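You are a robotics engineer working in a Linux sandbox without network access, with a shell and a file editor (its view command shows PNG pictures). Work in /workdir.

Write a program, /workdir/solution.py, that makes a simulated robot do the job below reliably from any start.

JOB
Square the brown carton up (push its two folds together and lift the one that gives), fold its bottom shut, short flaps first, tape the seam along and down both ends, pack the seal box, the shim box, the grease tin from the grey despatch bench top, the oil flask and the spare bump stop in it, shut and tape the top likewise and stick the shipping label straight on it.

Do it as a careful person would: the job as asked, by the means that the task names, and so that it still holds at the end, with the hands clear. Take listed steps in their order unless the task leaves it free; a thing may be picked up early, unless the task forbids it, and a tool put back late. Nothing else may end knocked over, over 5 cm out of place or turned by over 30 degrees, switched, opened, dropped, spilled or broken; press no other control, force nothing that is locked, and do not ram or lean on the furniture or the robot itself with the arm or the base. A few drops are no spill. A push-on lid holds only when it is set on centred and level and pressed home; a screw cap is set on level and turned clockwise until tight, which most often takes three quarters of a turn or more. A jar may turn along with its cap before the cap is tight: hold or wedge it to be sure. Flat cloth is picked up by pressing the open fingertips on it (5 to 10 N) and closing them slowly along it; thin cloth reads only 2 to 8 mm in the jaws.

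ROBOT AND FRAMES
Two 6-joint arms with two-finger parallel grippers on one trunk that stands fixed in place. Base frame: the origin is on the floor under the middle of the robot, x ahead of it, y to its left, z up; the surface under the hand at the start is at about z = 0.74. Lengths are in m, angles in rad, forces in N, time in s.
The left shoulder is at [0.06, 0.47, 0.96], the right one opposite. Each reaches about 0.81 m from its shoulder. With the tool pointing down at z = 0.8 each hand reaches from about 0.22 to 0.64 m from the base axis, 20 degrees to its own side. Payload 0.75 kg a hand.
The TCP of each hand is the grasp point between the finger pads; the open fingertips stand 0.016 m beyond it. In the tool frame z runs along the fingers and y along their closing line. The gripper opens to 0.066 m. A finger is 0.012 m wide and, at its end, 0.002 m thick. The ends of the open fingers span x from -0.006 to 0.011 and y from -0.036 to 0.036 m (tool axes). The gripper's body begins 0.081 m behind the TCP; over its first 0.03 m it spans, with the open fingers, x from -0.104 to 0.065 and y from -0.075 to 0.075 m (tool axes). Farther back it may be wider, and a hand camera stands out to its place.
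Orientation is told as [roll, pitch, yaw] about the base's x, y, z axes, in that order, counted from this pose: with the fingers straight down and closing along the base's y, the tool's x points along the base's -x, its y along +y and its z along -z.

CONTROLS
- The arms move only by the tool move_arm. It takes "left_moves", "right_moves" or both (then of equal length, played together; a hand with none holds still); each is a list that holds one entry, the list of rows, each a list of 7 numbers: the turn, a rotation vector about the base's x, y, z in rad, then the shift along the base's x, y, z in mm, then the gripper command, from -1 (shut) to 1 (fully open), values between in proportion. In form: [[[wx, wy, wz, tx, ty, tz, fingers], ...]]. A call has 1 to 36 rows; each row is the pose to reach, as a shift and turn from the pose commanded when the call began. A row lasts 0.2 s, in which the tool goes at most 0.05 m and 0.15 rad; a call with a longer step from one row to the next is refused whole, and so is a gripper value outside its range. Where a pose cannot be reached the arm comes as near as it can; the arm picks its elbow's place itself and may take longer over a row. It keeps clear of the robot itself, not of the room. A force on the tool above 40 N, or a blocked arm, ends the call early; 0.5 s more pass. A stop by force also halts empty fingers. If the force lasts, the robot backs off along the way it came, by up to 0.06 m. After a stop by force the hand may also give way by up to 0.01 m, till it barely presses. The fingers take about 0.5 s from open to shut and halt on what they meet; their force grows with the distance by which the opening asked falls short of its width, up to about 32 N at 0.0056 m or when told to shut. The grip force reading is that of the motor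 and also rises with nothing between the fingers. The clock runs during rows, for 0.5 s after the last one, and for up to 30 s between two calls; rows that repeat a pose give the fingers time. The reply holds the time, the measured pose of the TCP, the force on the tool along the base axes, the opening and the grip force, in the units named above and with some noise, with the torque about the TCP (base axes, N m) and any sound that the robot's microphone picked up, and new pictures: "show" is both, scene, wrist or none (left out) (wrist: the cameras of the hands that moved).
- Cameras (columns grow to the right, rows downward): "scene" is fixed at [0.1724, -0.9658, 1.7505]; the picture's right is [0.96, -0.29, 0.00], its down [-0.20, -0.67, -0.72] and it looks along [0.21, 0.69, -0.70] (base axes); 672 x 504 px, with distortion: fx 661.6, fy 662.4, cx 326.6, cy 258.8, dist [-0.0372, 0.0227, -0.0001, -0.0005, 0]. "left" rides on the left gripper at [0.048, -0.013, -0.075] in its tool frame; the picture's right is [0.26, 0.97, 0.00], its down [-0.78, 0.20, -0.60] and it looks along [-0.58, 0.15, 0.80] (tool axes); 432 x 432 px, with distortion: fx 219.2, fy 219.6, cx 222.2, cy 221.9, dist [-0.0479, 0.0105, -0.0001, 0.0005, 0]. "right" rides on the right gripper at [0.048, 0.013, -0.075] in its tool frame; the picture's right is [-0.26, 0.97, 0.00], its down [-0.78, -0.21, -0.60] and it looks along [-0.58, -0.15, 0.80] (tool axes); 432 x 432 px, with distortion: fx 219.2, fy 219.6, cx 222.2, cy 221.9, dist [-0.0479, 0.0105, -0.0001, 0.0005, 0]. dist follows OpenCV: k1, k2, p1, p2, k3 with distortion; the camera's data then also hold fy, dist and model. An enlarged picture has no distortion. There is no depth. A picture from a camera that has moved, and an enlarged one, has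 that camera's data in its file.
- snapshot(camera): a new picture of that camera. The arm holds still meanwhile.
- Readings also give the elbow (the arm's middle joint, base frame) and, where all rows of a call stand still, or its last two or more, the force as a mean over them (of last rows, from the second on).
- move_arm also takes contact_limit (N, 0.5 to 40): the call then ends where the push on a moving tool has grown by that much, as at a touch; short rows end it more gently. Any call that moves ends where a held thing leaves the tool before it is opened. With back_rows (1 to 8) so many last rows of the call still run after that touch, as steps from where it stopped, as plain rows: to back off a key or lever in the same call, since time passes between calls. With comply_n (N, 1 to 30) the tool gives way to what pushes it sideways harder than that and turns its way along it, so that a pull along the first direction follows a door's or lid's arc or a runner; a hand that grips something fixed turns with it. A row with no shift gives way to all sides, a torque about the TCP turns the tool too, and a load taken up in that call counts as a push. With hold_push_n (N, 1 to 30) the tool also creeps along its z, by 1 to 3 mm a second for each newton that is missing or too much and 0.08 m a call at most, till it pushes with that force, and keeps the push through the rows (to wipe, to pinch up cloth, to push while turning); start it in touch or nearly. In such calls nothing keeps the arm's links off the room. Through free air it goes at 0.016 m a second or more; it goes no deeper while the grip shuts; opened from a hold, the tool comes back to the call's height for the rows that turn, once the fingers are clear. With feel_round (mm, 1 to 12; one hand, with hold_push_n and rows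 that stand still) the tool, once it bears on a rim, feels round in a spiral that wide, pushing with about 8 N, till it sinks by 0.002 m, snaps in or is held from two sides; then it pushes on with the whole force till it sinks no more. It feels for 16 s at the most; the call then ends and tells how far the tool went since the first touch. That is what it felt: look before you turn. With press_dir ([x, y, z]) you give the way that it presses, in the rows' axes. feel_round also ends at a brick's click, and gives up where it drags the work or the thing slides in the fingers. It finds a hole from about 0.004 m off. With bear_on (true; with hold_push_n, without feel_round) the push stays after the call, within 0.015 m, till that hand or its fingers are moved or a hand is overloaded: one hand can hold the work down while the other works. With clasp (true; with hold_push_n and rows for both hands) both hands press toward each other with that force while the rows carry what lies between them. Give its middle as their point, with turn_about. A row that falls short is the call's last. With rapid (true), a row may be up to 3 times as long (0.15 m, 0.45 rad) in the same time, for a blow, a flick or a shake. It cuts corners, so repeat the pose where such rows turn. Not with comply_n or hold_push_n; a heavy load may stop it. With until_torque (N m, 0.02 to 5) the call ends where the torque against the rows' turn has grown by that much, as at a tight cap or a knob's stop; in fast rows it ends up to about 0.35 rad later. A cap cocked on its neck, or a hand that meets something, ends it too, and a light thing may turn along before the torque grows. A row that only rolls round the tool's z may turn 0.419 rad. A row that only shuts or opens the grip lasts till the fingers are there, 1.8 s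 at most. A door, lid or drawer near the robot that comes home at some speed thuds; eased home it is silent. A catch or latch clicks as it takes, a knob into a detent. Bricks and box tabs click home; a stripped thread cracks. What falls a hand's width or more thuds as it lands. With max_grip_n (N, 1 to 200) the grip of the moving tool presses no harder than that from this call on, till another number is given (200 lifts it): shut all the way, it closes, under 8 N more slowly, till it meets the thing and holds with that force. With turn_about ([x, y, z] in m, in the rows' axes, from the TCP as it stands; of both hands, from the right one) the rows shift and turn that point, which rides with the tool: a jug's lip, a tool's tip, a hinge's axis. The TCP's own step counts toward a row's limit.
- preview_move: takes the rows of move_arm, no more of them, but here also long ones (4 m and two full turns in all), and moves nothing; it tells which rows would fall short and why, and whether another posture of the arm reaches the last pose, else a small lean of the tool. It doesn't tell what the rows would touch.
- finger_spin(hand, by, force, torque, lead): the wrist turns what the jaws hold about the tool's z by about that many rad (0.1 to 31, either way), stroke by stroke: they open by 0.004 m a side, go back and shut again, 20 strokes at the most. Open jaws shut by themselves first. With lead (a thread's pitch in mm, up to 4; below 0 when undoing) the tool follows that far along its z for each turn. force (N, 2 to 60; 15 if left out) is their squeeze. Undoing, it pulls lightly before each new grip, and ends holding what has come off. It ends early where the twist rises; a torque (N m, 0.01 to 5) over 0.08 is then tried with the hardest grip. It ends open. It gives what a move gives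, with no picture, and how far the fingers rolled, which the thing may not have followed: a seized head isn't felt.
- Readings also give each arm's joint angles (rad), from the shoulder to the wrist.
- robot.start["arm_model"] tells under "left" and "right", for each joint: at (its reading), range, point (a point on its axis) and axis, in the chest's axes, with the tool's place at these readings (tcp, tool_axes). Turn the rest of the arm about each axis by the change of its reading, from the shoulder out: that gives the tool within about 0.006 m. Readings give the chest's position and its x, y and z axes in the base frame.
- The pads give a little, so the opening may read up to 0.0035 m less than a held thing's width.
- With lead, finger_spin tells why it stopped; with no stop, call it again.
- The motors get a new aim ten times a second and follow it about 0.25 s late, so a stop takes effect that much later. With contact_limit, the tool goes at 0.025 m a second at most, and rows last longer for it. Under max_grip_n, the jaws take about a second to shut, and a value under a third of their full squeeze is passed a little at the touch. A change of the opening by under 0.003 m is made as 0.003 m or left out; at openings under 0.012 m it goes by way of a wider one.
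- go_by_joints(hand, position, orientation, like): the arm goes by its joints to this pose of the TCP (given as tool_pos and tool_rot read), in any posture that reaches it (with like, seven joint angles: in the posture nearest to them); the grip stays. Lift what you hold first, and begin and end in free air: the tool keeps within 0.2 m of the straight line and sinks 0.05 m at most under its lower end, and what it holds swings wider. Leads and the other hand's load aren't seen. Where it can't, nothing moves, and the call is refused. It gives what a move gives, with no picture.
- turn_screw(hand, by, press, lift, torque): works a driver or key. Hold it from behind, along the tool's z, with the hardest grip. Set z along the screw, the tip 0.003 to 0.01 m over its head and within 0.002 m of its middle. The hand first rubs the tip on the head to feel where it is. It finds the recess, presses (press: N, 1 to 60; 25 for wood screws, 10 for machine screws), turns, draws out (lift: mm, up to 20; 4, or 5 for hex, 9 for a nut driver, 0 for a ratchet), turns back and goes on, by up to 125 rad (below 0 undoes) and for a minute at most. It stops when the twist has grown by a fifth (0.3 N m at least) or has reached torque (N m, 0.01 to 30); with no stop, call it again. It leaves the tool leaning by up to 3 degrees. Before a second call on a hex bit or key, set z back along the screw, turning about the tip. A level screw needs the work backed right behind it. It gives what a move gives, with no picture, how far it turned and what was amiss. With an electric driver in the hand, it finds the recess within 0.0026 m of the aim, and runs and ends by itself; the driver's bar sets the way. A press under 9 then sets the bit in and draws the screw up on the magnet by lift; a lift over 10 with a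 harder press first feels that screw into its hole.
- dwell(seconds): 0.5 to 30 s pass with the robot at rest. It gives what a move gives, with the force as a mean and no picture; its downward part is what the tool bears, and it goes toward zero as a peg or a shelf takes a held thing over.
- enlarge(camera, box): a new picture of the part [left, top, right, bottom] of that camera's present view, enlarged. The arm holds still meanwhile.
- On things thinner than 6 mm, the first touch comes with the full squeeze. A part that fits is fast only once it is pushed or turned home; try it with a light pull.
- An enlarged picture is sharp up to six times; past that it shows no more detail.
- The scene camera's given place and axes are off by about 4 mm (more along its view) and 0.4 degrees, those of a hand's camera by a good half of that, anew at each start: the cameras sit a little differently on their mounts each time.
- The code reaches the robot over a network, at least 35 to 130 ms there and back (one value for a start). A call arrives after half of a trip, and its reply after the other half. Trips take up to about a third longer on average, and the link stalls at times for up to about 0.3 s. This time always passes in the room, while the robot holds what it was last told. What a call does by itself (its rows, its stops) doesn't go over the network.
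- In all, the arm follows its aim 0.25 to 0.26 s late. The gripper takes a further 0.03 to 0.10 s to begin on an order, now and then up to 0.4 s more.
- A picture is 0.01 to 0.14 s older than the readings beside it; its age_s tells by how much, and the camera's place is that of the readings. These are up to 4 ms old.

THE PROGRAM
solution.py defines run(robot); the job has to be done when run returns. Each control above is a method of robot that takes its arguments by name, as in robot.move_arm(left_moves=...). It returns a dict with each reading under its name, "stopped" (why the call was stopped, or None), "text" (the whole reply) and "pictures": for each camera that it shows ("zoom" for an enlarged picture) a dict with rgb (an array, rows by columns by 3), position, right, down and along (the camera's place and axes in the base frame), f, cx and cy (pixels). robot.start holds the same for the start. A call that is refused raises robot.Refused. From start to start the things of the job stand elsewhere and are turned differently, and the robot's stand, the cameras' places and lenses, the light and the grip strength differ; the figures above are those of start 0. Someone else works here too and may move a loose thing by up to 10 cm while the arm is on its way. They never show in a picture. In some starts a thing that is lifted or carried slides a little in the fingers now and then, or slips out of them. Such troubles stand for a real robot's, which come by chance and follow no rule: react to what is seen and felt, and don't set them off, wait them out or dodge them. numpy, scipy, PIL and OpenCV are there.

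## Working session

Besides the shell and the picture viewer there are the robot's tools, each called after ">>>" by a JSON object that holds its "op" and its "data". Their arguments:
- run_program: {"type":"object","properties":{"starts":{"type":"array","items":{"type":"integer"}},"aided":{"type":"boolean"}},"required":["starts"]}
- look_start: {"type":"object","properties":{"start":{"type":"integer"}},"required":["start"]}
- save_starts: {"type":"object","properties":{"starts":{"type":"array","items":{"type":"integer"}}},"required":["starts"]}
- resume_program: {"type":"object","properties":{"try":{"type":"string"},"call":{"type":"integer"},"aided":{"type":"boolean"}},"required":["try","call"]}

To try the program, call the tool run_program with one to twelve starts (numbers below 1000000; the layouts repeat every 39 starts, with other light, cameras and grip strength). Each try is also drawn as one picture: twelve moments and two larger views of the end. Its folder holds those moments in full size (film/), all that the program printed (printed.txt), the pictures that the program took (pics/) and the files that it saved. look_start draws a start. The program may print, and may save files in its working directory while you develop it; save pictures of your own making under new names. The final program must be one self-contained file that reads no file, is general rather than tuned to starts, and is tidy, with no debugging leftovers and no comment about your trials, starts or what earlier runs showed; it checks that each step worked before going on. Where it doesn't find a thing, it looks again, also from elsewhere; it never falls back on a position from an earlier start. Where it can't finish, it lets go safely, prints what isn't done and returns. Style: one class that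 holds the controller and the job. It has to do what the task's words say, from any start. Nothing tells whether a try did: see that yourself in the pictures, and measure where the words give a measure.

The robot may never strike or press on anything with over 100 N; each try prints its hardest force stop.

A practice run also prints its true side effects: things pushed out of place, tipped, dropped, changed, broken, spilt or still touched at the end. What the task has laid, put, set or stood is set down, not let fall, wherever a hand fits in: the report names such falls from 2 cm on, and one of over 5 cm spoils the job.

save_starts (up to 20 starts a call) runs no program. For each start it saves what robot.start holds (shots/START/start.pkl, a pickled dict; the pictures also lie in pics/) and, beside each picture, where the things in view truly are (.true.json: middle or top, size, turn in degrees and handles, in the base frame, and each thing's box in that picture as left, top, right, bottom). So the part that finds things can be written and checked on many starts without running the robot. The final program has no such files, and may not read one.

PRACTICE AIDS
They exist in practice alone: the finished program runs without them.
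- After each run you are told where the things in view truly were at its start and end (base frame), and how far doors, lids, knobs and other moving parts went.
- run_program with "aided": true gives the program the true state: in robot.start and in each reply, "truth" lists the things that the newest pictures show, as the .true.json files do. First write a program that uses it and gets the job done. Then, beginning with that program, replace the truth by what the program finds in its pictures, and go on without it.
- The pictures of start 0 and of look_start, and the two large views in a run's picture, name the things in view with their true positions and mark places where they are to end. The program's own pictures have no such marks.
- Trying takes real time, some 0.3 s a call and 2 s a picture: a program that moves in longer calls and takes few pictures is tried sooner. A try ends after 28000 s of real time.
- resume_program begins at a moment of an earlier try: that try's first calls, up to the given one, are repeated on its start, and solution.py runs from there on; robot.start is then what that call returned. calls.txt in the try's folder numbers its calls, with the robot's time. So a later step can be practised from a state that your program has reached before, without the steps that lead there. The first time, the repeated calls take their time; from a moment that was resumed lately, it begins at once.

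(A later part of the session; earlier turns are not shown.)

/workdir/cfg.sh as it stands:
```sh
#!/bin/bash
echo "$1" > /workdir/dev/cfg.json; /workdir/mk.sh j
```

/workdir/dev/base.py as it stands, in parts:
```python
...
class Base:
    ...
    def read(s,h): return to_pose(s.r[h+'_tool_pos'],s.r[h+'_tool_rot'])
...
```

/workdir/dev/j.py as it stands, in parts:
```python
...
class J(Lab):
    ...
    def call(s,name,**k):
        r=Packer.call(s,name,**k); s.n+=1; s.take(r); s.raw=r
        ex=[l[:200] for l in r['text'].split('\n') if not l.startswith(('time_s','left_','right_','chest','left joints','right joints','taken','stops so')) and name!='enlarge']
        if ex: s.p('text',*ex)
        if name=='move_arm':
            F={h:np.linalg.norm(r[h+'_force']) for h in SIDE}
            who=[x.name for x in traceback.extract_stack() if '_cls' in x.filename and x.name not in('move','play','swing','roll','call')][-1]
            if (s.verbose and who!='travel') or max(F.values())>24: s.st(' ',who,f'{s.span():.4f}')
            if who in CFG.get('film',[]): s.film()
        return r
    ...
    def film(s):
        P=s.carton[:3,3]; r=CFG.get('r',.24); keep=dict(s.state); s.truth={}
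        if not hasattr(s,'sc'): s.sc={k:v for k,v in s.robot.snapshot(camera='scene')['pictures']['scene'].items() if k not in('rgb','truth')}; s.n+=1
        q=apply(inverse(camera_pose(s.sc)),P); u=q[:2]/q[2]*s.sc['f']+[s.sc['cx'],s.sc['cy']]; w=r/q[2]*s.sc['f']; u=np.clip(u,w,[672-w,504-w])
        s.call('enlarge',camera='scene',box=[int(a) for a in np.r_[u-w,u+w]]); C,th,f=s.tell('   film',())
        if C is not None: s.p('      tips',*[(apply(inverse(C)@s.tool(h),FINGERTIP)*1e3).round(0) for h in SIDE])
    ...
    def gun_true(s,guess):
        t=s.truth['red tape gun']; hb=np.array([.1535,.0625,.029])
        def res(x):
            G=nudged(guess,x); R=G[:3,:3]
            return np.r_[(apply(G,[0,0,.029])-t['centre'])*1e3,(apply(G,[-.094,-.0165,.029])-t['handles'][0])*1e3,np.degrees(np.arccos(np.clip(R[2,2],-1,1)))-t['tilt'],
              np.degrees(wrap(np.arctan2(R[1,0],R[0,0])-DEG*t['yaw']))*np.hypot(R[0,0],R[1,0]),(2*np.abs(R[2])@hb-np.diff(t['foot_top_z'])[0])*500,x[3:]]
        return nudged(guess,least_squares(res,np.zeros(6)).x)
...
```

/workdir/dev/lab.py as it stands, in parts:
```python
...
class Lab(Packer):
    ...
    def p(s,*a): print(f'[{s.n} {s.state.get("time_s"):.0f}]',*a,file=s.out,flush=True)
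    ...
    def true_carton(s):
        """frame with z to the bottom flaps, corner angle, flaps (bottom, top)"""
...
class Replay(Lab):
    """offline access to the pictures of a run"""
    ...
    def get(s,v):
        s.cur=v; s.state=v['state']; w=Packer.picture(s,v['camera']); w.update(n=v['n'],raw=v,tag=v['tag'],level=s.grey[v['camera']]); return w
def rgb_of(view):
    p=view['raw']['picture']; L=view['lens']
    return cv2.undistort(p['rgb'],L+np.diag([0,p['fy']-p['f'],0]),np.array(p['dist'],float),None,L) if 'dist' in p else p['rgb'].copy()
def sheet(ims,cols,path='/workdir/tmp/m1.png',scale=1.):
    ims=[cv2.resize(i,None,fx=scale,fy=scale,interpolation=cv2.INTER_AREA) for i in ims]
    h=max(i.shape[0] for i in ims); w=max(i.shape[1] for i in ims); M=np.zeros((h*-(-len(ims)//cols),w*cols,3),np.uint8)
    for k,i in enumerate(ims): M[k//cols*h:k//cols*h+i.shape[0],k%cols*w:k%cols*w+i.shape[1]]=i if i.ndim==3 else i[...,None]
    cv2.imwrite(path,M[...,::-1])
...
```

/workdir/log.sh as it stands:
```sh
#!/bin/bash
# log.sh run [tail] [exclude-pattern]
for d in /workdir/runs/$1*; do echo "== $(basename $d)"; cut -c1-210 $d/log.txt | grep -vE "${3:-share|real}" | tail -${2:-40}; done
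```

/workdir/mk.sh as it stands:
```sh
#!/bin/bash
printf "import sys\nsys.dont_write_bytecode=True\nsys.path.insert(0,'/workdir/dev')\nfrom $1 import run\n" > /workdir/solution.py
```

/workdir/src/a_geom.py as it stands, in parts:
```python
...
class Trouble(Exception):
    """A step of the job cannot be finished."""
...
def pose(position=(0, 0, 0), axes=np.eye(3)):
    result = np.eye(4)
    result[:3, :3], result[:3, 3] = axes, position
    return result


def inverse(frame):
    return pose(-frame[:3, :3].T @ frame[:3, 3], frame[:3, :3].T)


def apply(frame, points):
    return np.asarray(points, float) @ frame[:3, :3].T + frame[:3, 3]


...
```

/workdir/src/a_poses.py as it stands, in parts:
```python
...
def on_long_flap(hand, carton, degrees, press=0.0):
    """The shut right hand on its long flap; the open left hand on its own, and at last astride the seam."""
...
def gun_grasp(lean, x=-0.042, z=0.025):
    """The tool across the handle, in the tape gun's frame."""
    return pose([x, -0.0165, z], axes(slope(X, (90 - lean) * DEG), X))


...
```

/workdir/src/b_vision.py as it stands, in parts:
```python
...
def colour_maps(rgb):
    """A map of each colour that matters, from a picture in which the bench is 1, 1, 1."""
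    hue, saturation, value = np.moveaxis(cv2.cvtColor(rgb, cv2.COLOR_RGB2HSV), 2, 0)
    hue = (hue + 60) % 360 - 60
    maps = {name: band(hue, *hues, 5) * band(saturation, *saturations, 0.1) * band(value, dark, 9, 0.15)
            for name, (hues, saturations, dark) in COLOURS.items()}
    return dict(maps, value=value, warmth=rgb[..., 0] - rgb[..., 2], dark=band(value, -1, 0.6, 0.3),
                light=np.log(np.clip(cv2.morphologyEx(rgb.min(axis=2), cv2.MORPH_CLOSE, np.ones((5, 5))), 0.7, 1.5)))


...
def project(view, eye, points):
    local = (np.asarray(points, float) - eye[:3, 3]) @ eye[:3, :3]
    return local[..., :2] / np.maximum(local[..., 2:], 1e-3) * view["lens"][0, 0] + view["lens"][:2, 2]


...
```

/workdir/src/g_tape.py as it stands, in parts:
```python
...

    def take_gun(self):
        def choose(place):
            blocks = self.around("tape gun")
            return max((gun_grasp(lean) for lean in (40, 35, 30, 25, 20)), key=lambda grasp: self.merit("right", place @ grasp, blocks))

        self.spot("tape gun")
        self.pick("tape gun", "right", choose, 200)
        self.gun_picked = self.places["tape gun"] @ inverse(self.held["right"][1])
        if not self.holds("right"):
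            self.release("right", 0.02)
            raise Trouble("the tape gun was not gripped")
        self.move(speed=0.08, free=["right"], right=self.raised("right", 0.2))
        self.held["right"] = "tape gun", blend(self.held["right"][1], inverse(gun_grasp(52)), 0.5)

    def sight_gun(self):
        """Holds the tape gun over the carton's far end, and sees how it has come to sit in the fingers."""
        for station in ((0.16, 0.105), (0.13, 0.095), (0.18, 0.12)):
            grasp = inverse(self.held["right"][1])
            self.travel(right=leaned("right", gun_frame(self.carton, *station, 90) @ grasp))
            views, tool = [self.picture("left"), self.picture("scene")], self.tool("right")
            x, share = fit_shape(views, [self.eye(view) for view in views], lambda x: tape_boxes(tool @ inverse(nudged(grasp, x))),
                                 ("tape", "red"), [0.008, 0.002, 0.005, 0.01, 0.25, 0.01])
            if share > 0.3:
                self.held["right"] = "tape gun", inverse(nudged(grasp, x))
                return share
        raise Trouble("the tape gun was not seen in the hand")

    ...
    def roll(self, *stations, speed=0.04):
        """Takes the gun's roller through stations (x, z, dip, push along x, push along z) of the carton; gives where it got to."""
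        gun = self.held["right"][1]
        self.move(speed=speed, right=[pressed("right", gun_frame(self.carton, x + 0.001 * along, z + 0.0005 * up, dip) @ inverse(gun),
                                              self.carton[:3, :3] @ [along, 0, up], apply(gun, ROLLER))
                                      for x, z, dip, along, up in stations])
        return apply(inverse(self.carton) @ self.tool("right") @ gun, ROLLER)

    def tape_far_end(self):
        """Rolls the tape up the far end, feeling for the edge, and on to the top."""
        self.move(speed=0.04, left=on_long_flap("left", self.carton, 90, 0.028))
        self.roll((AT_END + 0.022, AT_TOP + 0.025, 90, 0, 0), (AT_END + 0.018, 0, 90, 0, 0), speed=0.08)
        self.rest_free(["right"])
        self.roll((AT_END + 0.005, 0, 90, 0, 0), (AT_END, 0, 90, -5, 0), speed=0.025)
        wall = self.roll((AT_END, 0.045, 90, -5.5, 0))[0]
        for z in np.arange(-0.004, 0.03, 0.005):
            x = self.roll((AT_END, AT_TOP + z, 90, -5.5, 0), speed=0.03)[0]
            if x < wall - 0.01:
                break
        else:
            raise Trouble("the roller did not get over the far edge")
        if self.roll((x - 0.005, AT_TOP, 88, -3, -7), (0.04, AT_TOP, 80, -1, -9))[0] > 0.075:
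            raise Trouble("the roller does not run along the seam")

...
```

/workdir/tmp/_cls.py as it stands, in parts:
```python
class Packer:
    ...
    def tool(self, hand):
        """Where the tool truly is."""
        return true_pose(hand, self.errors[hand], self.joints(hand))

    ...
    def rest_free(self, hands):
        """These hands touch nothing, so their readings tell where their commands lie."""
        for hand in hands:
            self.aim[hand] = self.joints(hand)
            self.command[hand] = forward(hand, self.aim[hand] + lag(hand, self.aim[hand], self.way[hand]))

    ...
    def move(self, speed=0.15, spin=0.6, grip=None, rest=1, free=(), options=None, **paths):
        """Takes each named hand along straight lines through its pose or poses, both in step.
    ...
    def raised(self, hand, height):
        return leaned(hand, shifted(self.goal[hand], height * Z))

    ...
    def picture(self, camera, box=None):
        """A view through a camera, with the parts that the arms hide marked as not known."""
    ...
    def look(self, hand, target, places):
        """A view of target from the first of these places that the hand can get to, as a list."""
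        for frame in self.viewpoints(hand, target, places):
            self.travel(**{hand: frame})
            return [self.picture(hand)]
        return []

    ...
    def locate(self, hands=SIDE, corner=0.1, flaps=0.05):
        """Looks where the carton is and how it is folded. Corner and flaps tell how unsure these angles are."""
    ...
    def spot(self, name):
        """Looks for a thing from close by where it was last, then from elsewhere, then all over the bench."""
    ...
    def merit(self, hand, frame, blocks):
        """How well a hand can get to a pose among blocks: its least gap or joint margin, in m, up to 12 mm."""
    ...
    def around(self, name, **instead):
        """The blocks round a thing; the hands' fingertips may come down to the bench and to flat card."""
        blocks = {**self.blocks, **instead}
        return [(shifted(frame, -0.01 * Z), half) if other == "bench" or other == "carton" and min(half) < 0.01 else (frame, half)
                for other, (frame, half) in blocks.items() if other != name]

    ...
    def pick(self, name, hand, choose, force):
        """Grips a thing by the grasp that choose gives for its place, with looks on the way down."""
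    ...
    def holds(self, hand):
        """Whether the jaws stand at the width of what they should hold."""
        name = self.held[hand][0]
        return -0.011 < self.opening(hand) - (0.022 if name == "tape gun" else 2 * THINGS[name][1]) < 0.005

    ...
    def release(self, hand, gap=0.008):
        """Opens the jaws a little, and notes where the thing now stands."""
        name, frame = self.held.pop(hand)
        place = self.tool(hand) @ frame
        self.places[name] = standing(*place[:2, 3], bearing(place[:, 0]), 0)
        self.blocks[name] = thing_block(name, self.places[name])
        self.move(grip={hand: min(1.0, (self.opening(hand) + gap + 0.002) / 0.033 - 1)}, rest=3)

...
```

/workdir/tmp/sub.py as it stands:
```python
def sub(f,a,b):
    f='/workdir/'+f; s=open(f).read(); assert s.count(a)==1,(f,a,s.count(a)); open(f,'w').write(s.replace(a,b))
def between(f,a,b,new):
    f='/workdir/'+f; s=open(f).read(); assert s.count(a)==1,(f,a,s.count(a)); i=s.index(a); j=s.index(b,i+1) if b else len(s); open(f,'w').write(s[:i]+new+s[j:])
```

View /workdir/runs/079_start0/film.png

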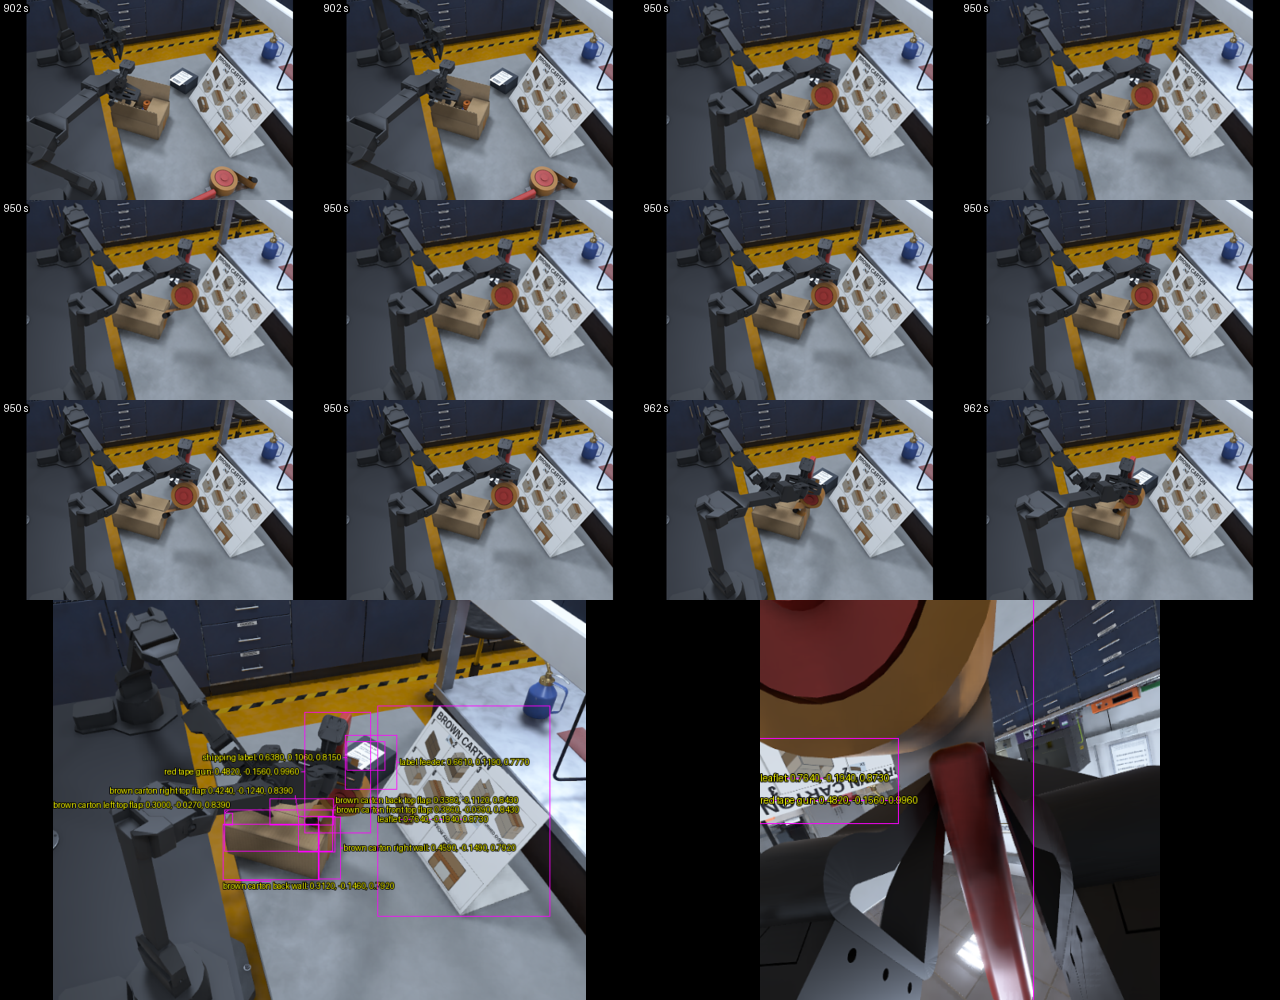

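```bash
cd /workdir; cat > tmp/e1.py <<'EOF'
import sys; sys.path.insert(0,'tmp')
from sub import *
between('src/g_tape.py','    def take_gun(self):','    def sight_gun','''    def take_gun(self):
        """Lifts the tape gun in a light grip, so that it pivots until its tail bears on the hand, and then grips it hard."""

        def choose(place):
            blocks = self.around("tape gun")
            return max((gun_grasp(lean) for lean in (40, 35, 30, 25, 20)), key=lambda grasp: self.merit("right", place @ grasp, blocks))

        self.spot("tape gun")
        self.pick("tape gun", "right", choose, 14)
        self.gun_picked = self.places["tape gun"] @ inverse(self.held["right"][1])
        if not self.holds("right"):
            self.release("right", 0.02)
            raise Trouble("the tape gun was not gripped")
        self.move(speed=0.05, rest=4, right=self.raised("right", 0.14))
        self.move(grip={"right": -1}, rest=6, options={"max_grip_n": 200})
        self.move(free=["right"], right=self.raised("right", 0.06))
        self.held["right"] = "tape gun", inverse(gun_grasp(50))

''')
sub('src/g_tape.py','''        self.roll((AT_END + 0.005, 0, 90, 0, 0), (AT_END, 0, 90, -5, 0), speed=0.025)
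        wall = self.roll((AT_END, 0.045, 90, -5.5, 0))[0]
        for z in np.arange(-0.004, 0.03, 0.005):
            x = self.roll((AT_END, AT_TOP + z, 90, -5.5, 0), speed=0.03)[0]''','''        self.roll((AT_END + 0.005, -0.005, 90, 0, 0), (AT_END, -0.005, 90, -6.5, 0), speed=0.025)
        wall = self.roll((AT_END, 0.042, 90, -6.5, 0))[0]
        for z in np.arange(-0.012, 0.03, 0.005):
            x = self.roll((AT_END, AT_TOP + z, 90, -6, 0), speed=0.03)[0]''')
sub('src/g_tape.py','(AT_END + 0.018, 0, 90, 0, 0), speed=0.08','(AT_END + 0.018, -0.005, 90, 0, 0), speed=0.08')
sub('src/b_vision.py','return dict(maps, value=value,','return dict(maps, value=value, saturation=saturation,')
open('src/g_tape.py','a').write('''
    def tape_length(self, hand, end):
        """How far the tape runs from the upper edge down an end wall (+1 far, -1 near), and along the seam's half there."""
        carton = self.carton
        target = apply(carton, [end * (LENGTH / 2 - 0.01), 0, ON_END - 0.01])
        places = [target + carton[:3, :3] @ [end * out, SIDE[hand] * aside, up]
                  for out, aside, up in ((0.17, 0.04, 0.17), (0.15, 0.1, 0.17), (0.12, 0.16, 0.17), (0.09, 0.16, 0.22))]
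        views = self.look(hand, target, places)
        return views
''')
EOF
python3 tmp/e1.py; cat > dev/p1.py <<'EOF'
def inspect(s):
    s.locate(corner=0.02,flaps=0.01); s.tag='tape'
    s.tape_length('right',1); s.tape_length('left',-1); s.tag=''
J.inspect=inspect
_st=J.steps
def steps(s):
    S=_st(s); k=[x[0] for x in S].index('return2'); return S[:k+1]+[('inspect',s.inspect)]+S[k+1:]
J.steps=steps
EOF
./cfg.sh '{"resume":["078_start0","long2"],"fatal":true,"film":["stick_label","take_label"],"verbose":["label","gun2"],"r":0.2,"rolls":1,"patch":"p1"}'
```

```text
(no output)
```

>>> {"op": "resume_program", "data": {"try": "078_start0", "call": 571, "aided": true}}

```text
start 0: the program ran to its end; ended at 1052 s after 68 calls; force stops 0; side effects: none; picture: runs/080_start0/film.png
truly, at the start (base frame, m): brown carton middle [0.384, -0.157, 0.742], turned -57.0 degrees; seal box middle [0.587, 0.26, 0.756], turned -176.0 degrees; brown carton inside top [0.346, -0.181, 0.828], turned -57.0 degrees; shim box middle [0.296, 0.164, 0.751], turned -44.0 degrees; grease tin middle [0.374, 0.075, 0.753], turned -70.0 degrees; oil flask middle [0.383, 0.272, 0.755], turned -150.0 degrees; spare bump stop middle [0.506, 0.104, 0.76], turned -136.0 degrees; shipping label middle [0.638, 0.106, 0.815], turned -61.0 degrees; brown carton left wall middle [0.365, -0.128, 0.749], turned to 2.0 degrees (shut 90.0, open 0.0); brown carton left bottom flap middle [0.289, -0.176, 0.749], turned to 0.0 degrees (shut 90.0, open 0.0); brown carton front bottom flap middle [0.305, -0.208, 0.742], turned to 0.0 degrees (shut 90.0, open 0.0); brown carton left top flap middle [0.44, -0.079, 0.749], turned to 0.0 degrees (shut 90.0, open 0.0);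 brown carton front top flap middle [0.463, -0.107, 0.742], turned to 0.0 degrees (shut 90.0, open 0.0); brown carton back wall middle [0.475, -0.3, 0.752], turned to 178.0 degrees (shut 90.0, open 0.0); brown carton back bottom flap middle [0.396, -0.351, 0.752], turned to 0.0 degrees (shut 90.0, open 0.0); brown carton back top flap middle [0.554, -0.25, 0.752], turned to 0.0 degrees (shut 90.0, open 0.0)
truly, at the end (base frame, m): brown carton middle [0.415, -0.007, 0.792], turned -37.0 degrees; shipping label middle [0.638, 0.106, 0.815], turned -61.0 degrees; brown carton right wall middle [0.462, -0.151, 0.792], turned to 88.1 degrees (shut 90.0, open 0.0); brown carton right top flap middle [0.427, -0.126, 0.839], turned to 90.0 degrees (shut 90.0, open 0.0); label feeder middle [0.661, 0.119, 0.777], turned -61.0 degrees; brown carton back top flap middle [0.34, -0.114, 0.843], turned to 90.2 degrees (shut 90.0, open 0.0); leaflet middle [0.764, -0.194, 0.873], turned -85.0 degrees; brown carton front top flap middle [0.389, -0.041, 0.843], turned to 90.3 degrees (shut 90.0, open 0.0); brown carton back wall middle [0.314, -0.149, 0.792], turned to 91.9 degrees (shut 90.0, open 0.0); red tape gun middle [0.561, -0.536, 0.769], turned 8.0 degrees; brown carton left top flap middle [0.302, -0.029, 0.839], turned to 90.0 degrees (shut 90.0, open 0.0); brown carton left wall middle [0.267, -0.005, 0.792], turned to 88.1 degrees (shut 90.0, open 0.0)
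truly, parts that move: brown carton left wall turns from 90 (shut) to 0 (open) degrees: 2 at the start, 2 to 88.1 on the way, 88.1 at the end; brown carton left bottom flap turns from 90 (shut) to 0 (open) degrees: 0 at the start, 0 to 89.8 on the way, 89.7 at the end; brown carton front bottom flap turns from 90 (shut) to 0 (open) degrees: 0 at the start, 0 to 90 on the way, 90 at the end; brown carton left top flap turns from 90 (shut) to 0 (open) degrees: 0 at the start, 0 to 90 on the way, 90 at the end; brown carton front top flap turns from 90 (shut) to 0 (open) degrees: 0 at the start, -9.6 to 90.3 on the way, 90.3 at the end; brown carton back wall turns from 90 (shut) to 0 (open) degrees: 178 at the start, 91.9 to 178 on the way, 91.9 at the end; brown carton back bottom flap turns from 90 (shut) to 0 (open) degrees: 0 at the start, 0 to 0 on the way, 0 at the end; brown carton back top flap turns from 90 (shut) to 0 (open) degrees: 0 at the start, -4 to 90.3 on the way, 90.2 at the end
```

```bash
cd /workdir; ./log.sh 080 90 "tips|film" | cut -c1-190
```

```text
== 080_start0
[577 931] find tape gun [ 0.558 -0.54 ] 8 err [ 3. -6.] 0 
[578 932]   pick 0.5279 L [ 0.353 -0.057  0.862] e[17.  5. 11.] F[ 3  1 10] o0.0659 R [ 0.504 -0.564  0.801] e[-1. -0. -1.] F[-8  2  4] o0.0659
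[580 933] find tape gun [ 0.559 -0.54 ] 8 err [ 4. -6.] 0 
[581 936]   pick 0.5358 L [ 0.353 -0.057  0.862] e[17.  5. 11.] F[4 1 9] o0.0659 R [ 0.52  -0.561  0.765] e[1. 0. 0.] F[-8  2  4] o0.0659
[582 940]   pick 0.5356 L [ 0.353 -0.057  0.862] e[17.  5. 11.] F[ 4  1 10] o0.0659 R [ 0.522 -0.561  0.766] e[3. 1. 1.] F[-6  2  3] o0.0218
[583 944]   take_gun 0.5260 L [ 0.353 -0.057  0.862] e[17.  5. 11.] F[5 0 9] o0.0659 R [ 0.518 -0.56   0.899] e[-2.  1. -6.] F[  3   0 -11] o0.0218
[584 946]   take_gun 0.5261 L [ 0.353 -0.057  0.862] e[17.  5. 11.] F[ 4  0 10] o0.0659 R [ 0.518 -0.56   0.9  ] e[-1.  2. -5.] F[  4   0 -10] o0.0218
[585 948]   take_gun 0.5332 L [ 0.353 -0.057  0.862] e[17.  5. 11.] F[4 0 9] o0.0659 R [ 0.517 -0.56   0.959] e[-2.  2. -6.] F[  1  -1 -11] o0.0218
[586 949] CK gun2 586
[586 949]   real 55
[590 956] sight 0.67 [ -1.8  -0.2   0.7  -0.2 -13.7  -0.2] err (array([ 5., -2., -2.]), array([0., 0., 0.]))
[591 958] CK sight2 591
[591 958]   real 19
[593 962]   tape_far_end 0.2260 L [ 0.353 -0.059  0.859] e[18.  3. 24.] F[-2  8 23] o0.0659 R [ 0.512 -0.196  0.963] e[  1.  -1. -12.] F[3 1 1] o0.0218
[593 962]   roll [ 0.154 -0.005 90.     0.     0.   ] -> [153.  -4. -16.] o0.0218
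[594 965] text heard: rip
[594 965]   tape_far_end 0.2015 L [ 0.353 -0.059  0.859] e[18.  3. 24.] F[-1  9 23] o0.0659 R [ 0.487 -0.169  0.974] e[ 18. -19.   1.] F[17  4 -5] o0.0230
[594 965]   roll [ 0.136 -0.005 90.    -6.5    0.   ] -> [119.   5.  -6.] o0.0230
[595 967] text heard: snap, rip
[595 967]   roll [ 0.136  0.042 90.    -6.5    0.   ] -> [119.   3.  40.] o0.0230
[596 968] text heard: rip
[596 968]   roll [ 0.136  0.055 90.    -6.     0.   ] -> [113.   6.  58.] o0.0230
[597 969]   roll [ 0.136  0.06  90.    -6.     0.   ] -> [85. 11. 64.] o0.0218
[598 973] text heard: snap, rip, rip
[598 973]   roll [ 0.04   0.066 80.    -1.    -9.   ] -> [34. -0. 62.] o0.0218
[602 988] text heard: rip, rip, rip, rip
[603 989]   roll [-0.1    0.066 35.    -1.    -8.   ] -> [-105.    0.   57.] o0.0218
[604 991] text heard: rip
[604 991]   roll [-0.12   0.066 35.    -1.    -7.   ] -> [-137.   -5.   44.] o0.0218
[605 994] text heard: rip
[605 994]   roll [-0.134  0.036 35.     7.     0.   ] -> [-118.    3.   35.] o0.0226
[606 995] text heard: rip, snap, rip
[606 995]   roll [-0.134  0.    35.     7.     0.   ] -> [-118.    3.    0.] o0.0226
[607 998] text heard: rip, snap
[607 998]   roll [-0.134  0.    56.     4.     0.   ] -> [-121.    3.    5.] o0.0226
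[608 1001]   roll [-0.17  0.12 56.    0.    0.  ] -> [-171.    2.  121.] o0.0222
[610 1005] CK top 610
[610 1005]   real 87
[617 1024] CK return2 617
[617 1024]   real 17
[629 1037] locate [ 0.367 -0.084] -37 err [ 3. -6.  3. -0.] moved [ 5. -4.  1.] th 92/92 [90 90 90 90] [90 90 90 90 90 90 90 90]
[629 1037]   share 0.59
[636 1047] CK inspect 636
[636 1047]   real 20
[639 1052] find label [0.644 0.1  ] 29 err [ 6. -6.] 0 
[639 1052] RECOVER the left arm cannot reach [0.56 0.05 0.82] ['attempt', 'label', 'take_label', 'travel', 'solve']
[639 1052] L [0.591 0.17  0.989] e[ 0.  3. -1.] F[-16   8  -4] o0.0659 R [ 0.535 -0.258  0.928] e[ 1. -1. -2.] F[-12  -1   1] o0.0456
```

```bash
cd /workdir; cat > tmp/t21.py <<'EOF'
import sys; sys.path.insert(0,'/workdir/dev')
from j import *
s=Replay(sys.argv[1]+'_start*')
V=[v for v in s.saved if v['tag'] in('tape','locate')][-5:]
ims=[]
for v in V:
    w=s.get(v); im=rgb_of(w)
    if v['camera']=='scene': u=project(w,s.eye(w),[.36,-.08,.8]).astype(int); im=im[u[1]-80:u[1]+80,u[0]-80:u[0]+80]
    ims.append(cv2.resize(im,(600,600),interpolation=cv2.INTER_CUBIC))
sheet(ims[-2:]+ims[:2],2)
EOF
python3 tmp/t21.py 080
```

```text
(no output)
```

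View /workdir/tmp/m1.png

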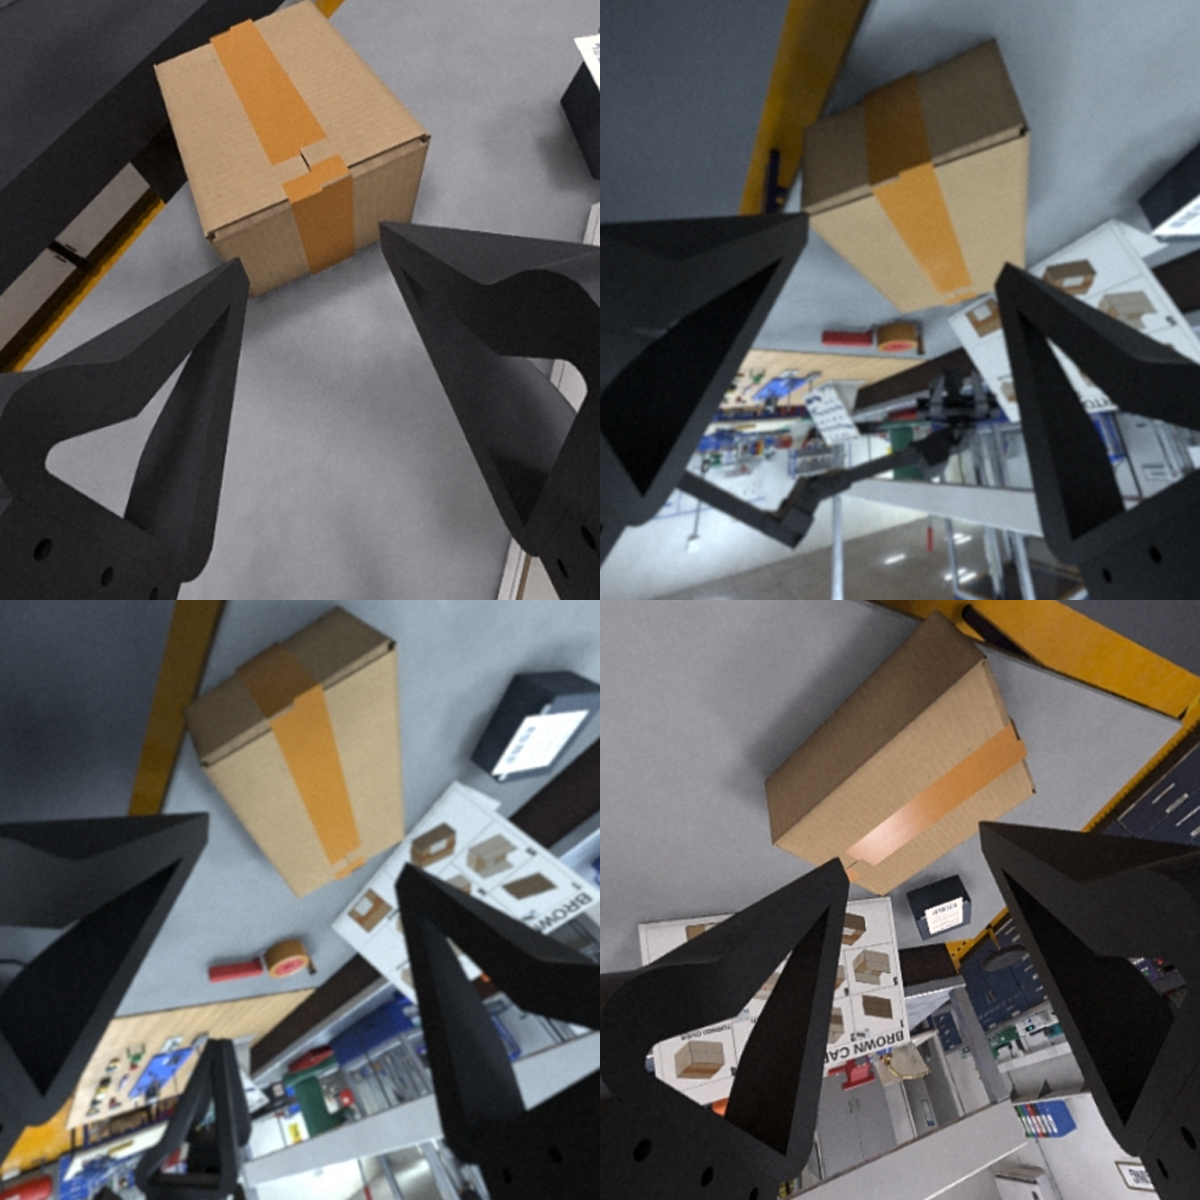

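```bash
cd /workdir; cat > dev/p1.py <<'EOF'
def true_roller(s):
    s.truth={}; s.picture('scene'); C,_,_=s.true_carton()
    if C[2,2]<0: C=C@pose(axes=rot(X*np.pi))
    if C[:3,0]@s.carton[:3,0]<0: C=C@pose(axes=rot(Z*np.pi))
    G=inverse(C)@s.gun_true(s.tool('right')@s.held['right'][1])
    s.p('      true roller',(apply(G,ROLLER)*1e3).round(0),'dip',round(np.degrees(np.arctan2(-G[2,0],G[0,0]))),'axle',(G[:3,2]).round(2))
J.true_roller=true_roller
def run_tape(s):
    C=s.carton
    s.move(speed=0.04, left=on_long_flap("left", s.carton, 90, 0.028))
    for y,F in ((-.055,6.5),(0,6.5),(.055,4.5)):
        s.carton=C@pose([0,y,0]); s.p('lane',y,F)
        s.roll((AT_END + 0.022, AT_TOP + 0.025, 90, 0, 0), (AT_END + 0.018, -0.005, 90, 0, 0), speed=0.08); s.rest_free(['right'])
        s.roll((AT_END + 0.005, -0.005, 90, 0, 0), (AT_END, -0.005, 90, -F, 0), speed=0.025); s.true_roller()
        for z in np.arange(.003,.046,.008):
            s.roll((AT_END, z, 90, -F, 0))
        s.true_roller()
        s.roll((AT_END+.022, .045, 90, 0, 0)); s.roll((AT_END+.022, .09, 90, 0, 0))
    s.carton=C; s.roll((AT_END+.03, .17, 90, 0, 0)); s.film(); raise KeyboardInterrupt
J.run_tape=run_tape
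EOF
./cfg.sh '{"resume":["080_start0","sight2"],"fatal":true,"r":0.14,"rolls":1,"patch":"p1"}'
```

```text
(no output)
```

>>> {"op": "resume_program", "data": {"try": "080_start0", "call": 591, "aided": true}}

```text
start 0: the program ran to its end; ended at 1015 s after 39 calls; force stops 0; side effects: w carton back top is still touched; w carton front top is still touched; w gun is still touched; picture: runs/081_start0/film.png
truly, at the start (base frame, m): brown carton middle [0.384, -0.157, 0.742], turned -57.0 degrees; seal box middle [0.587, 0.26, 0.756], turned -176.0 degrees; brown carton inside top [0.346, -0.181, 0.828], turned -57.0 degrees; shim box middle [0.296, 0.164, 0.751], turned -44.0 degrees; grease tin middle [0.374, 0.075, 0.753], turned -70.0 degrees; oil flask middle [0.383, 0.272, 0.755], turned -150.0 degrees; spare bump stop middle [0.506, 0.104, 0.76], turned -136.0 degrees; shipping label middle [0.638, 0.106, 0.815], turned -61.0 degrees; brown carton left wall middle [0.365, -0.128, 0.749], turned to 2.0 degrees (shut 90.0, open 0.0); brown carton left bottom flap middle [0.289, -0.176, 0.749], turned to 0.0 degrees (shut 90.0, open 0.0); brown carton front bottom flap middle [0.305, -0.208, 0.742], turned to 0.0 degrees (shut 90.0, open 0.0); brown carton left top flap middle [0.44, -0.079, 0.749], turned to 0.0 degrees (shut 90.0, open 0.0); brown carton front top flap middle [0.463, -0.107, 0.742], turned to 0.0 degrees (shut 90.0, open 0.0); brown carton back wall middle [0.475, -0.3, 0.752], turned to 178.0 degrees (shut 90.0, open 0.0); brown carton back bottom flap middle [0.396, -0.351, 0.752], turned to 0.0 degrees (shut 90.0, open 0.0); brown carton back top flap middle [0.554, -0.25, 0.752], turned to 0.0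 degrees (shut 90.0, open 0.0)
truly, at the end (base frame, m): brown carton middle [0.413, -0.005, 0.792], turned -37.0 degrees; shipping label middle [0.638, 0.106, 0.815], turned -61.0 degrees; brown carton front top flap middle [0.386, -0.039, 0.843], turned to 90.3 degrees (shut 90.0, open 0.0); brown carton left top flap middle [0.3, -0.027, 0.839], turned to 90.0 degrees (shut 90.0, open 0.0); brown carton back top flap middle [0.338, -0.112, 0.843], turned to 90.3 degrees (shut 90.0, open 0.0); red tape gun middle [0.531, -0.208, 1.101], turned -81.0 degrees; brown carton right top flap middle [0.424, -0.124, 0.839], turned to 90.0 degrees (shut 90.0, open 0.0); brown carton back wall middle [0.312, -0.146, 0.792], turned to 91.9 degrees (shut 90.0, open 0.0); brown carton left wall middle [0.265, -0.002, 0.792], turned to 88.1 degrees (shut 90.0, open 0.0); brown carton right bottom flap middle [0.424, -0.124, 0.745], turned to 89.7 degrees (shut 90.0, open 0.0); brown carton right wall middle [0.459, -0.149, 0.792], turned to 88.1 degrees (shut 90.0, open 0.0); label feeder middle [0.661, 0.119, 0.777], turned -61.0 degrees; leaflet middle [0.764, -0.194, 0.873], turned -85.0 degrees
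truly, parts that move: brown carton left wall turns from 90 (shut) to 0 (open) degrees: 2 at the start, 2 to 88.1 on the way, 88.1 at the end; brown carton left bottom flap turns from 90 (shut) to 0 (open) degrees: 0 at the start, 0 to 89.8 on the way, 89.7 at the end; brown carton front bottom flap turns from 90 (shut) to 0 (open) degrees: 0 at the start, 0 to 90 on the way, 90 at the end; brown carton left top flap turns from 90 (shut) to 0 (open) degrees: 0 at the start, 0 to 90 on the way, 90 at the end; brown carton front top flap turns from 90 (shut) to 0 (open) degrees: 0 at the start, 0 to 90.3 on the way, 90.3 at the end; brown carton back wall turns from 90 (shut) to 0 (open) degrees: 178 at the start, 91.9 to 178 on the way, 91.9 at the end; brown carton back bottom flap turns from 90 (shut) to 0 (open) degrees: 0 at the start, 0 to 0 on the way, 0 at the end; brown carton back top flap turns from 90 (shut) to 0 (open) degrees: 0 at the start, 0 to 90.3 on the way, 90.3 at the end
```

```bash
cd /workdir; ./log.sh 081 90 "tips|film" | cut -c1-120; ls runs/081_start0/pics | tail -3
```

```text
== 081_start0
[592 959] lane -0.055 6.5
[593 962]   roll [ 0.154 -0.005 90.     0.     0.   ] -> [153.  -4. -14.] o0.0218
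[594 965]   run_tape 0.2101 L [ 0.353 -0.058  0.859] e[18.  3. 24.] F[-2 10 22] o0.0659 R [ 0.454 -0.215  0.973] e[ 14. 
[594 965]   roll [ 0.136 -0.005 90.    -6.5    0.   ] -> [122.   4.  -7.] o0.0230
[595 965]       true roller [139. -56.  -4.] dip 84 axle [-0.03 -1.    0.01]
[596 966]   run_tape 0.2139 L [ 0.353 -0.058  0.859] e[18.  3. 24.] F[-1  8 23] o0.0659 R [ 0.454 -0.215  0.98 ] e[ 14. 
[596 966]   roll [ 0.136  0.003 90.    -6.5    0.   ] -> [122.   3.   0.] o0.0230
[597 968]   run_tape 0.2183 L [ 0.353 -0.058  0.859] e[18.  3. 24.] F[-2  8 23] o0.0659 R [ 0.454 -0.215  0.988] e[ 14. 
[597 968]   roll [ 0.136  0.011 90.    -6.5    0.   ] -> [122.   3.   8.] o0.0230
[598 969]   roll [ 0.136  0.019 90.    -6.5    0.   ] -> [122.   3.  16.] o0.0230
[599 970]   run_tape 0.2278 L [ 0.353 -0.058  0.859] e[18.  3. 24.] F[-1  9 23] o0.0659 R [ 0.454 -0.215  1.003] e[ 15. 
[599 970]   roll [ 0.136  0.027 90.    -6.5    0.   ] -> [122.   3.  23.] o0.0230
[600 971]   roll [ 0.136  0.035 90.    -6.5    0.   ] -> [122.   3.  31.] o0.0230
[601 972]   run_tape 0.2379 L [ 0.353 -0.058  0.859] e[18.  3. 24.] F[-2  9 24] o0.0659 R [ 0.455 -0.214  1.019] e[ 15. 
[601 972]   roll [ 0.136  0.043 90.    -6.5    0.   ] -> [123.   3.  39.] o0.0230
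[602 972]       true roller [137. -59.  41.] dip 84 axle [ 0.   -1.    0.02]
[603 975]   roll [ 0.158  0.045 90.     0.     0.   ] -> [156.   2.  44.] o0.0218
[604 977]   roll [ 0.158  0.09  90.     0.     0.   ] -> [158.  -0.  87.] o0.0218
[604 977] lane 0 6.5
[605 980]   roll [ 0.154 -0.005 90.     0.     0.   ] -> [153.   1.  -6.] o0.0218
[606 983] text heard: rip
[606 983]   run_tape 0.2016 L [ 0.353 -0.058  0.859] e[18.  3. 24.] F[-3 10 22] o0.0659 R [ 0.487 -0.171  0.973] e[ 17. 
[606 983]   roll [ 0.136 -0.005 90.    -6.5    0.   ] -> [119.   3.  -6.] o0.0230
[607 983]       true roller [137.  -5.  -7.] dip 84 axle [ 0.   -1.    0.02]
[608 984]   roll [ 0.136  0.003 90.    -6.5    0.   ] -> [119.   2.   0.] o0.0230
[609 985] text heard: snap, rip
[609 985]   run_tape 0.2091 L [ 0.353 -0.058  0.859] e[18.  3. 24.] F[-1  9 22] o0.0659 R [ 0.487 -0.17   0.987] e[ 17. 
[609 985]   roll [ 0.136  0.011 90.    -6.5    0.   ] -> [119.   2.   7.] o0.0230
[610 986] text heard: rip
[610 986]   run_tape 0.2144 L [ 0.353 -0.058  0.859] e[18.  3. 24.] F[-2 10 22] o0.0659 R [ 0.486 -0.171  0.995] e[ 17. 
[610 986]   roll [ 0.136  0.019 90.    -6.5    0.   ] -> [119.   2.  15.] o0.0230
[611 988]   roll [ 0.136  0.027 90.    -6.5    0.   ] -> [119.   2.  23.] o0.0230
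[612 989]   roll [ 0.136  0.035 90.    -6.5    0.   ] -> [119.   2.  31.] o0.0230
[613 990] text heard: rip
[613 990]   run_tape 0.2311 L [ 0.353 -0.058  0.859] e[18.  3. 24.] F[-2  9 22] o0.0659 R [ 0.487 -0.171  1.02 ] e[ 18. 
[613 990]   roll [ 0.136  0.043 90.    -6.5    0.   ] -> [119.   2.  40.] o0.0230
[614 990]       true roller [137.  -5.  39.] dip 84 axle [ 0.03 -1.    0.02]
[615 993]   roll [ 0.158  0.045 90.     0.     0.   ] -> [157.  -0.  45.] o0.0218
[616 995]   roll [ 0.158  0.09  90.     0.     0.   ] -> [159.  -0.  87.] o0.0218
[616 995] lane 0.055 4.5
[617 997] text heard: snap
[617 997]   roll [ 0.154 -0.005 90.     0.     0.   ] -> [154.  -1.  -6.] o0.0218
[618 1000]   run_tape 0.2139 L [ 0.353 -0.059  0.859] e[18.  3. 24.] F[-3 10 22] o0.0659 R [ 0.525 -0.133  0.972] e[ 16.
[618 1000]   roll [ 0.136 -0.005 90.    -4.5    0.   ] -> [127.   2.  -8.] o0.0218
[619 1000]       true roller [134.  48.  -9.] dip 87 axle [ 0.02 -1.    0.02]
[620 1002]   roll [ 0.136  0.003 90.    -4.5    0.   ] -> [126.   1.  -1.] o0.0218
[621 1003]   run_tape 0.2203 L [ 0.353 -0.059  0.859] e[18.  3. 24.] F[-2 10 22] o0.0659 R [ 0.524 -0.131  0.987] e[ 15.
[621 1003]   roll [ 0.136  0.011 90.    -4.5    0.   ] -> [126.   2.   7.] o0.0218
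[622 1004]   run_tape 0.2249 L [ 0.353 -0.059  0.859] e[18.  3. 24.] F[-3  8 23] o0.0659 R [ 0.524 -0.131  0.995] e[ 15.
[622 1004]   roll [ 0.136  0.019 90.    -4.5    0.   ] -> [126.   1.  15.] o0.0218
[623 1005]   roll [ 0.136  0.027 90.    -4.5    0.   ] -> [126.   2.  22.] o0.0218
[624 1006]   roll [ 0.136  0.035 90.    -4.5    0.   ] -> [126.   2.  30.] o0.0218
[625 1008]   roll [ 0.136  0.043 90.    -4.5    0.   ] -> [126.   2.  38.] o0.0218
[626 1008]       true roller [136.  49.  36.] dip 86 axle [ 0.03 -1.    0.02]
[627 1010]   roll [ 0.158  0.045 90.     0.     0.   ] -> [158.   0.  45.] o0.0218
[628 1012]   roll [ 0.158  0.09  90.     0.     0.   ] -> [160.   1.  91.] o0.0218
[629 1015]   roll [ 0.166  0.17  90.     0.     0.   ] -> [167.   2. 167.] o0.0218
693_scene.png
697_zoom.json
697_zoom.png
```

```bash
cd /workdir
python3 - <<'EOF'
s=open('/workdir/dev/p1.py').read()
s=s[:s.index('def run_tape')]+'''def run_tape(s):
    C=s.carton
    s.move(speed=0.04, left=on_long_flap("left", s.carton, 90, 0.028))
    s.roll((AT_END + 0.022, AT_TOP + 0.025, 90, 0, 0), (AT_END + 0.018, 0.015, 90, 0, 0), speed=0.08); s.rest_free(['right'])
    for F in (0,1,2,3,4,5): s.roll((AT_END, 0.015, 90, -F, 0), speed=0.025)
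    s.true_roller()
    s.roll((AT_END+.03, .015, 90, 0, 0),(AT_END+.05, .12, 90, 0, 0)); s.p('bridging')
    x=.118
    for d in (0,.017,.021,.025,.029):
        x-=d; s.roll((x, AT_TOP+.01, 80, 0, 0)); s.roll((x, AT_TOP, 80, 0, -8)); s.true_roller(); s.roll((x, AT_TOP+.01, 80, 0, 0))
    s.p('lateral')
    for y in (.028,.023,.018,.013):
        s.carton=C@pose([0,y,0]); s.p('lane',y)
        s.roll((.08, AT_TOP+.06, 80, 0, 0),(.08, AT_TOP+.01, 80, 0, 0)); s.roll((.08, AT_TOP, 80, 0, -8),(.072, AT_TOP, 80, 0, -8)); s.true_roller(); s.roll((.08, AT_TOP+.01, 80, 0, 0))
    s.carton=C; s.roll((AT_END+.03, .17, 90, 0, 0)); s.film(); raise KeyboardInterrupt
J.run_tape=run_tape
'''
open('/workdir/dev/p1.py','w').write(s)
EOF
sed -i 's/max(F.values())>24/max(F.values())>30/' dev/j.py
```

```text
(no output)
```

>>> {"op": "resume_program", "data": {"try": "080_start0", "call": 591, "aided": true}}

```text
start 0: the program ran to its end; ended at 1033 s after 48 calls; force stops 0; side effects: w carton back top is still touched; w carton front top is still touched; w gun is still touched; picture: runs/082_start0/film.png
truly, at the start (base frame, m): brown carton middle [0.384, -0.157, 0.742], turned -57.0 degrees; seal box middle [0.587, 0.26, 0.756], turned -176.0 degrees; brown carton inside top [0.346, -0.181, 0.828], turned -57.0 degrees; shim box middle [0.296, 0.164, 0.751], turned -44.0 degrees; grease tin middle [0.374, 0.075, 0.753], turned -70.0 degrees; oil flask middle [0.383, 0.272, 0.755], turned -150.0 degrees; spare bump stop middle [0.506, 0.104, 0.76], turned -136.0 degrees; shipping label middle [0.638, 0.106, 0.815], turned -61.0 degrees; brown carton left wall middle [0.365, -0.128, 0.749], turned to 2.0 degrees (shut 90.0, open 0.0);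 brown carton left bottom flap middle [0.289, -0.176, 0.749], turned to 0.0 degrees (shut 90.0, open 0.0); brown carton front bottom flap middle [0.305, -0.208, 0.742], turned to 0.0 degrees (shut 90.0, open 0.0); brown carton left top flap middle [0.44, -0.079, 0.749], turned to 0.0 degrees (shut 90.0, open 0.0); brown carton front top flap middle [0.463, -0.107, 0.742], turned to 0.0 degrees (shut 90.0, open 0.0); brown carton back wall middle [0.475, -0.3, 0.752], turned to 178.0 degrees (shut 90.0, open 0.0); brown carton back bottom flap middle [0.396, -0.351, 0.752], turned to 0.0 degrees (shut 90.0, open 0.0); brown carton back top flap middle [0.554, -0.25, 0.752], turned to 0.0 degrees (shut 90.0, open 0.0)
truly, at the end (base frame, m): brown carton middle [0.413, -0.005, 0.792], turned -37.0 degrees; shipping label middle [0.638, 0.106, 0.815], turned -61.0 degrees; brown carton front top flap middle [0.387, -0.039, 0.843], turned to 90.3 degrees (shut 90.0, open 0.0); brown carton left top flap middle [0.3, -0.027, 0.839], turned to 90.2 degrees (shut 90.0, open 0.0); brown carton back top flap middle [0.338, -0.112, 0.843], turned to 90.3 degrees (shut 90.0, open 0.0); red tape gun middle [0.527, -0.212, 1.109], turned -134.0 degrees; brown carton right top flap middle [0.424, -0.125, 0.839], turned to 90.3 degrees (shut 90.0, open 0.0); brown carton back wall middle [0.312, -0.146, 0.792], turned to 91.9 degrees (shut 90.0, open 0.0); brown carton left wall middle [0.265, -0.002, 0.792], turned to 88.1 degrees (shut 90.0, open 0.0); brown carton right bottom flap middle [0.424, -0.125, 0.745], turned to 89.7 degrees (shut 90.0, open 0.0); brown carton right wall middle [0.459, -0.15, 0.792], turned to 88.1 degrees (shut 90.0, open 0.0); label feeder middle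 [0.661, 0.119, 0.777], turned -61.0 degrees; leaflet middle [0.764, -0.194, 0.873], turned -85.0 degrees
truly, parts that move: brown carton left wall turns from 90 (shut) to 0 (open) degrees: 2 at the start, 2 to 88.1 on the way, 88.1 at the end; brown carton left bottom flap turns from 90 (shut) to 0 (open) degrees: 0 at the start, 0 to 0 on the way, 0 at the end; brown carton front bottom flap turns from 90 (shut) to 0 (open) degrees: 0 at the start, 0 to 0 on the way, 0 at the end; brown carton left top flap turns from 90 (shut) to 0 (open) degrees: 0 at the start, 0 to 90.2 on the way, 90.2 at the end; brown carton front top flap turns from 90 (shut) to 0 (open) degrees: 0 at the start, 0 to 90.3 on the way, 90.3 at the end; brown carton back wall turns from 90 (shut) to 0 (open) degrees: 178 at the start, 91.9 to 178 on the way, 91.9 at the end; brown carton back bottom flap turns from 90 (shut) to 0 (open) degrees: 0 at the start, 0 to 0 on the way, 0 at the end; brown carton back top flap turns from 90 (shut) to 0 (open) degrees: 0 at the start, 0 to 90.3 on the way, 90.3 at the end
```

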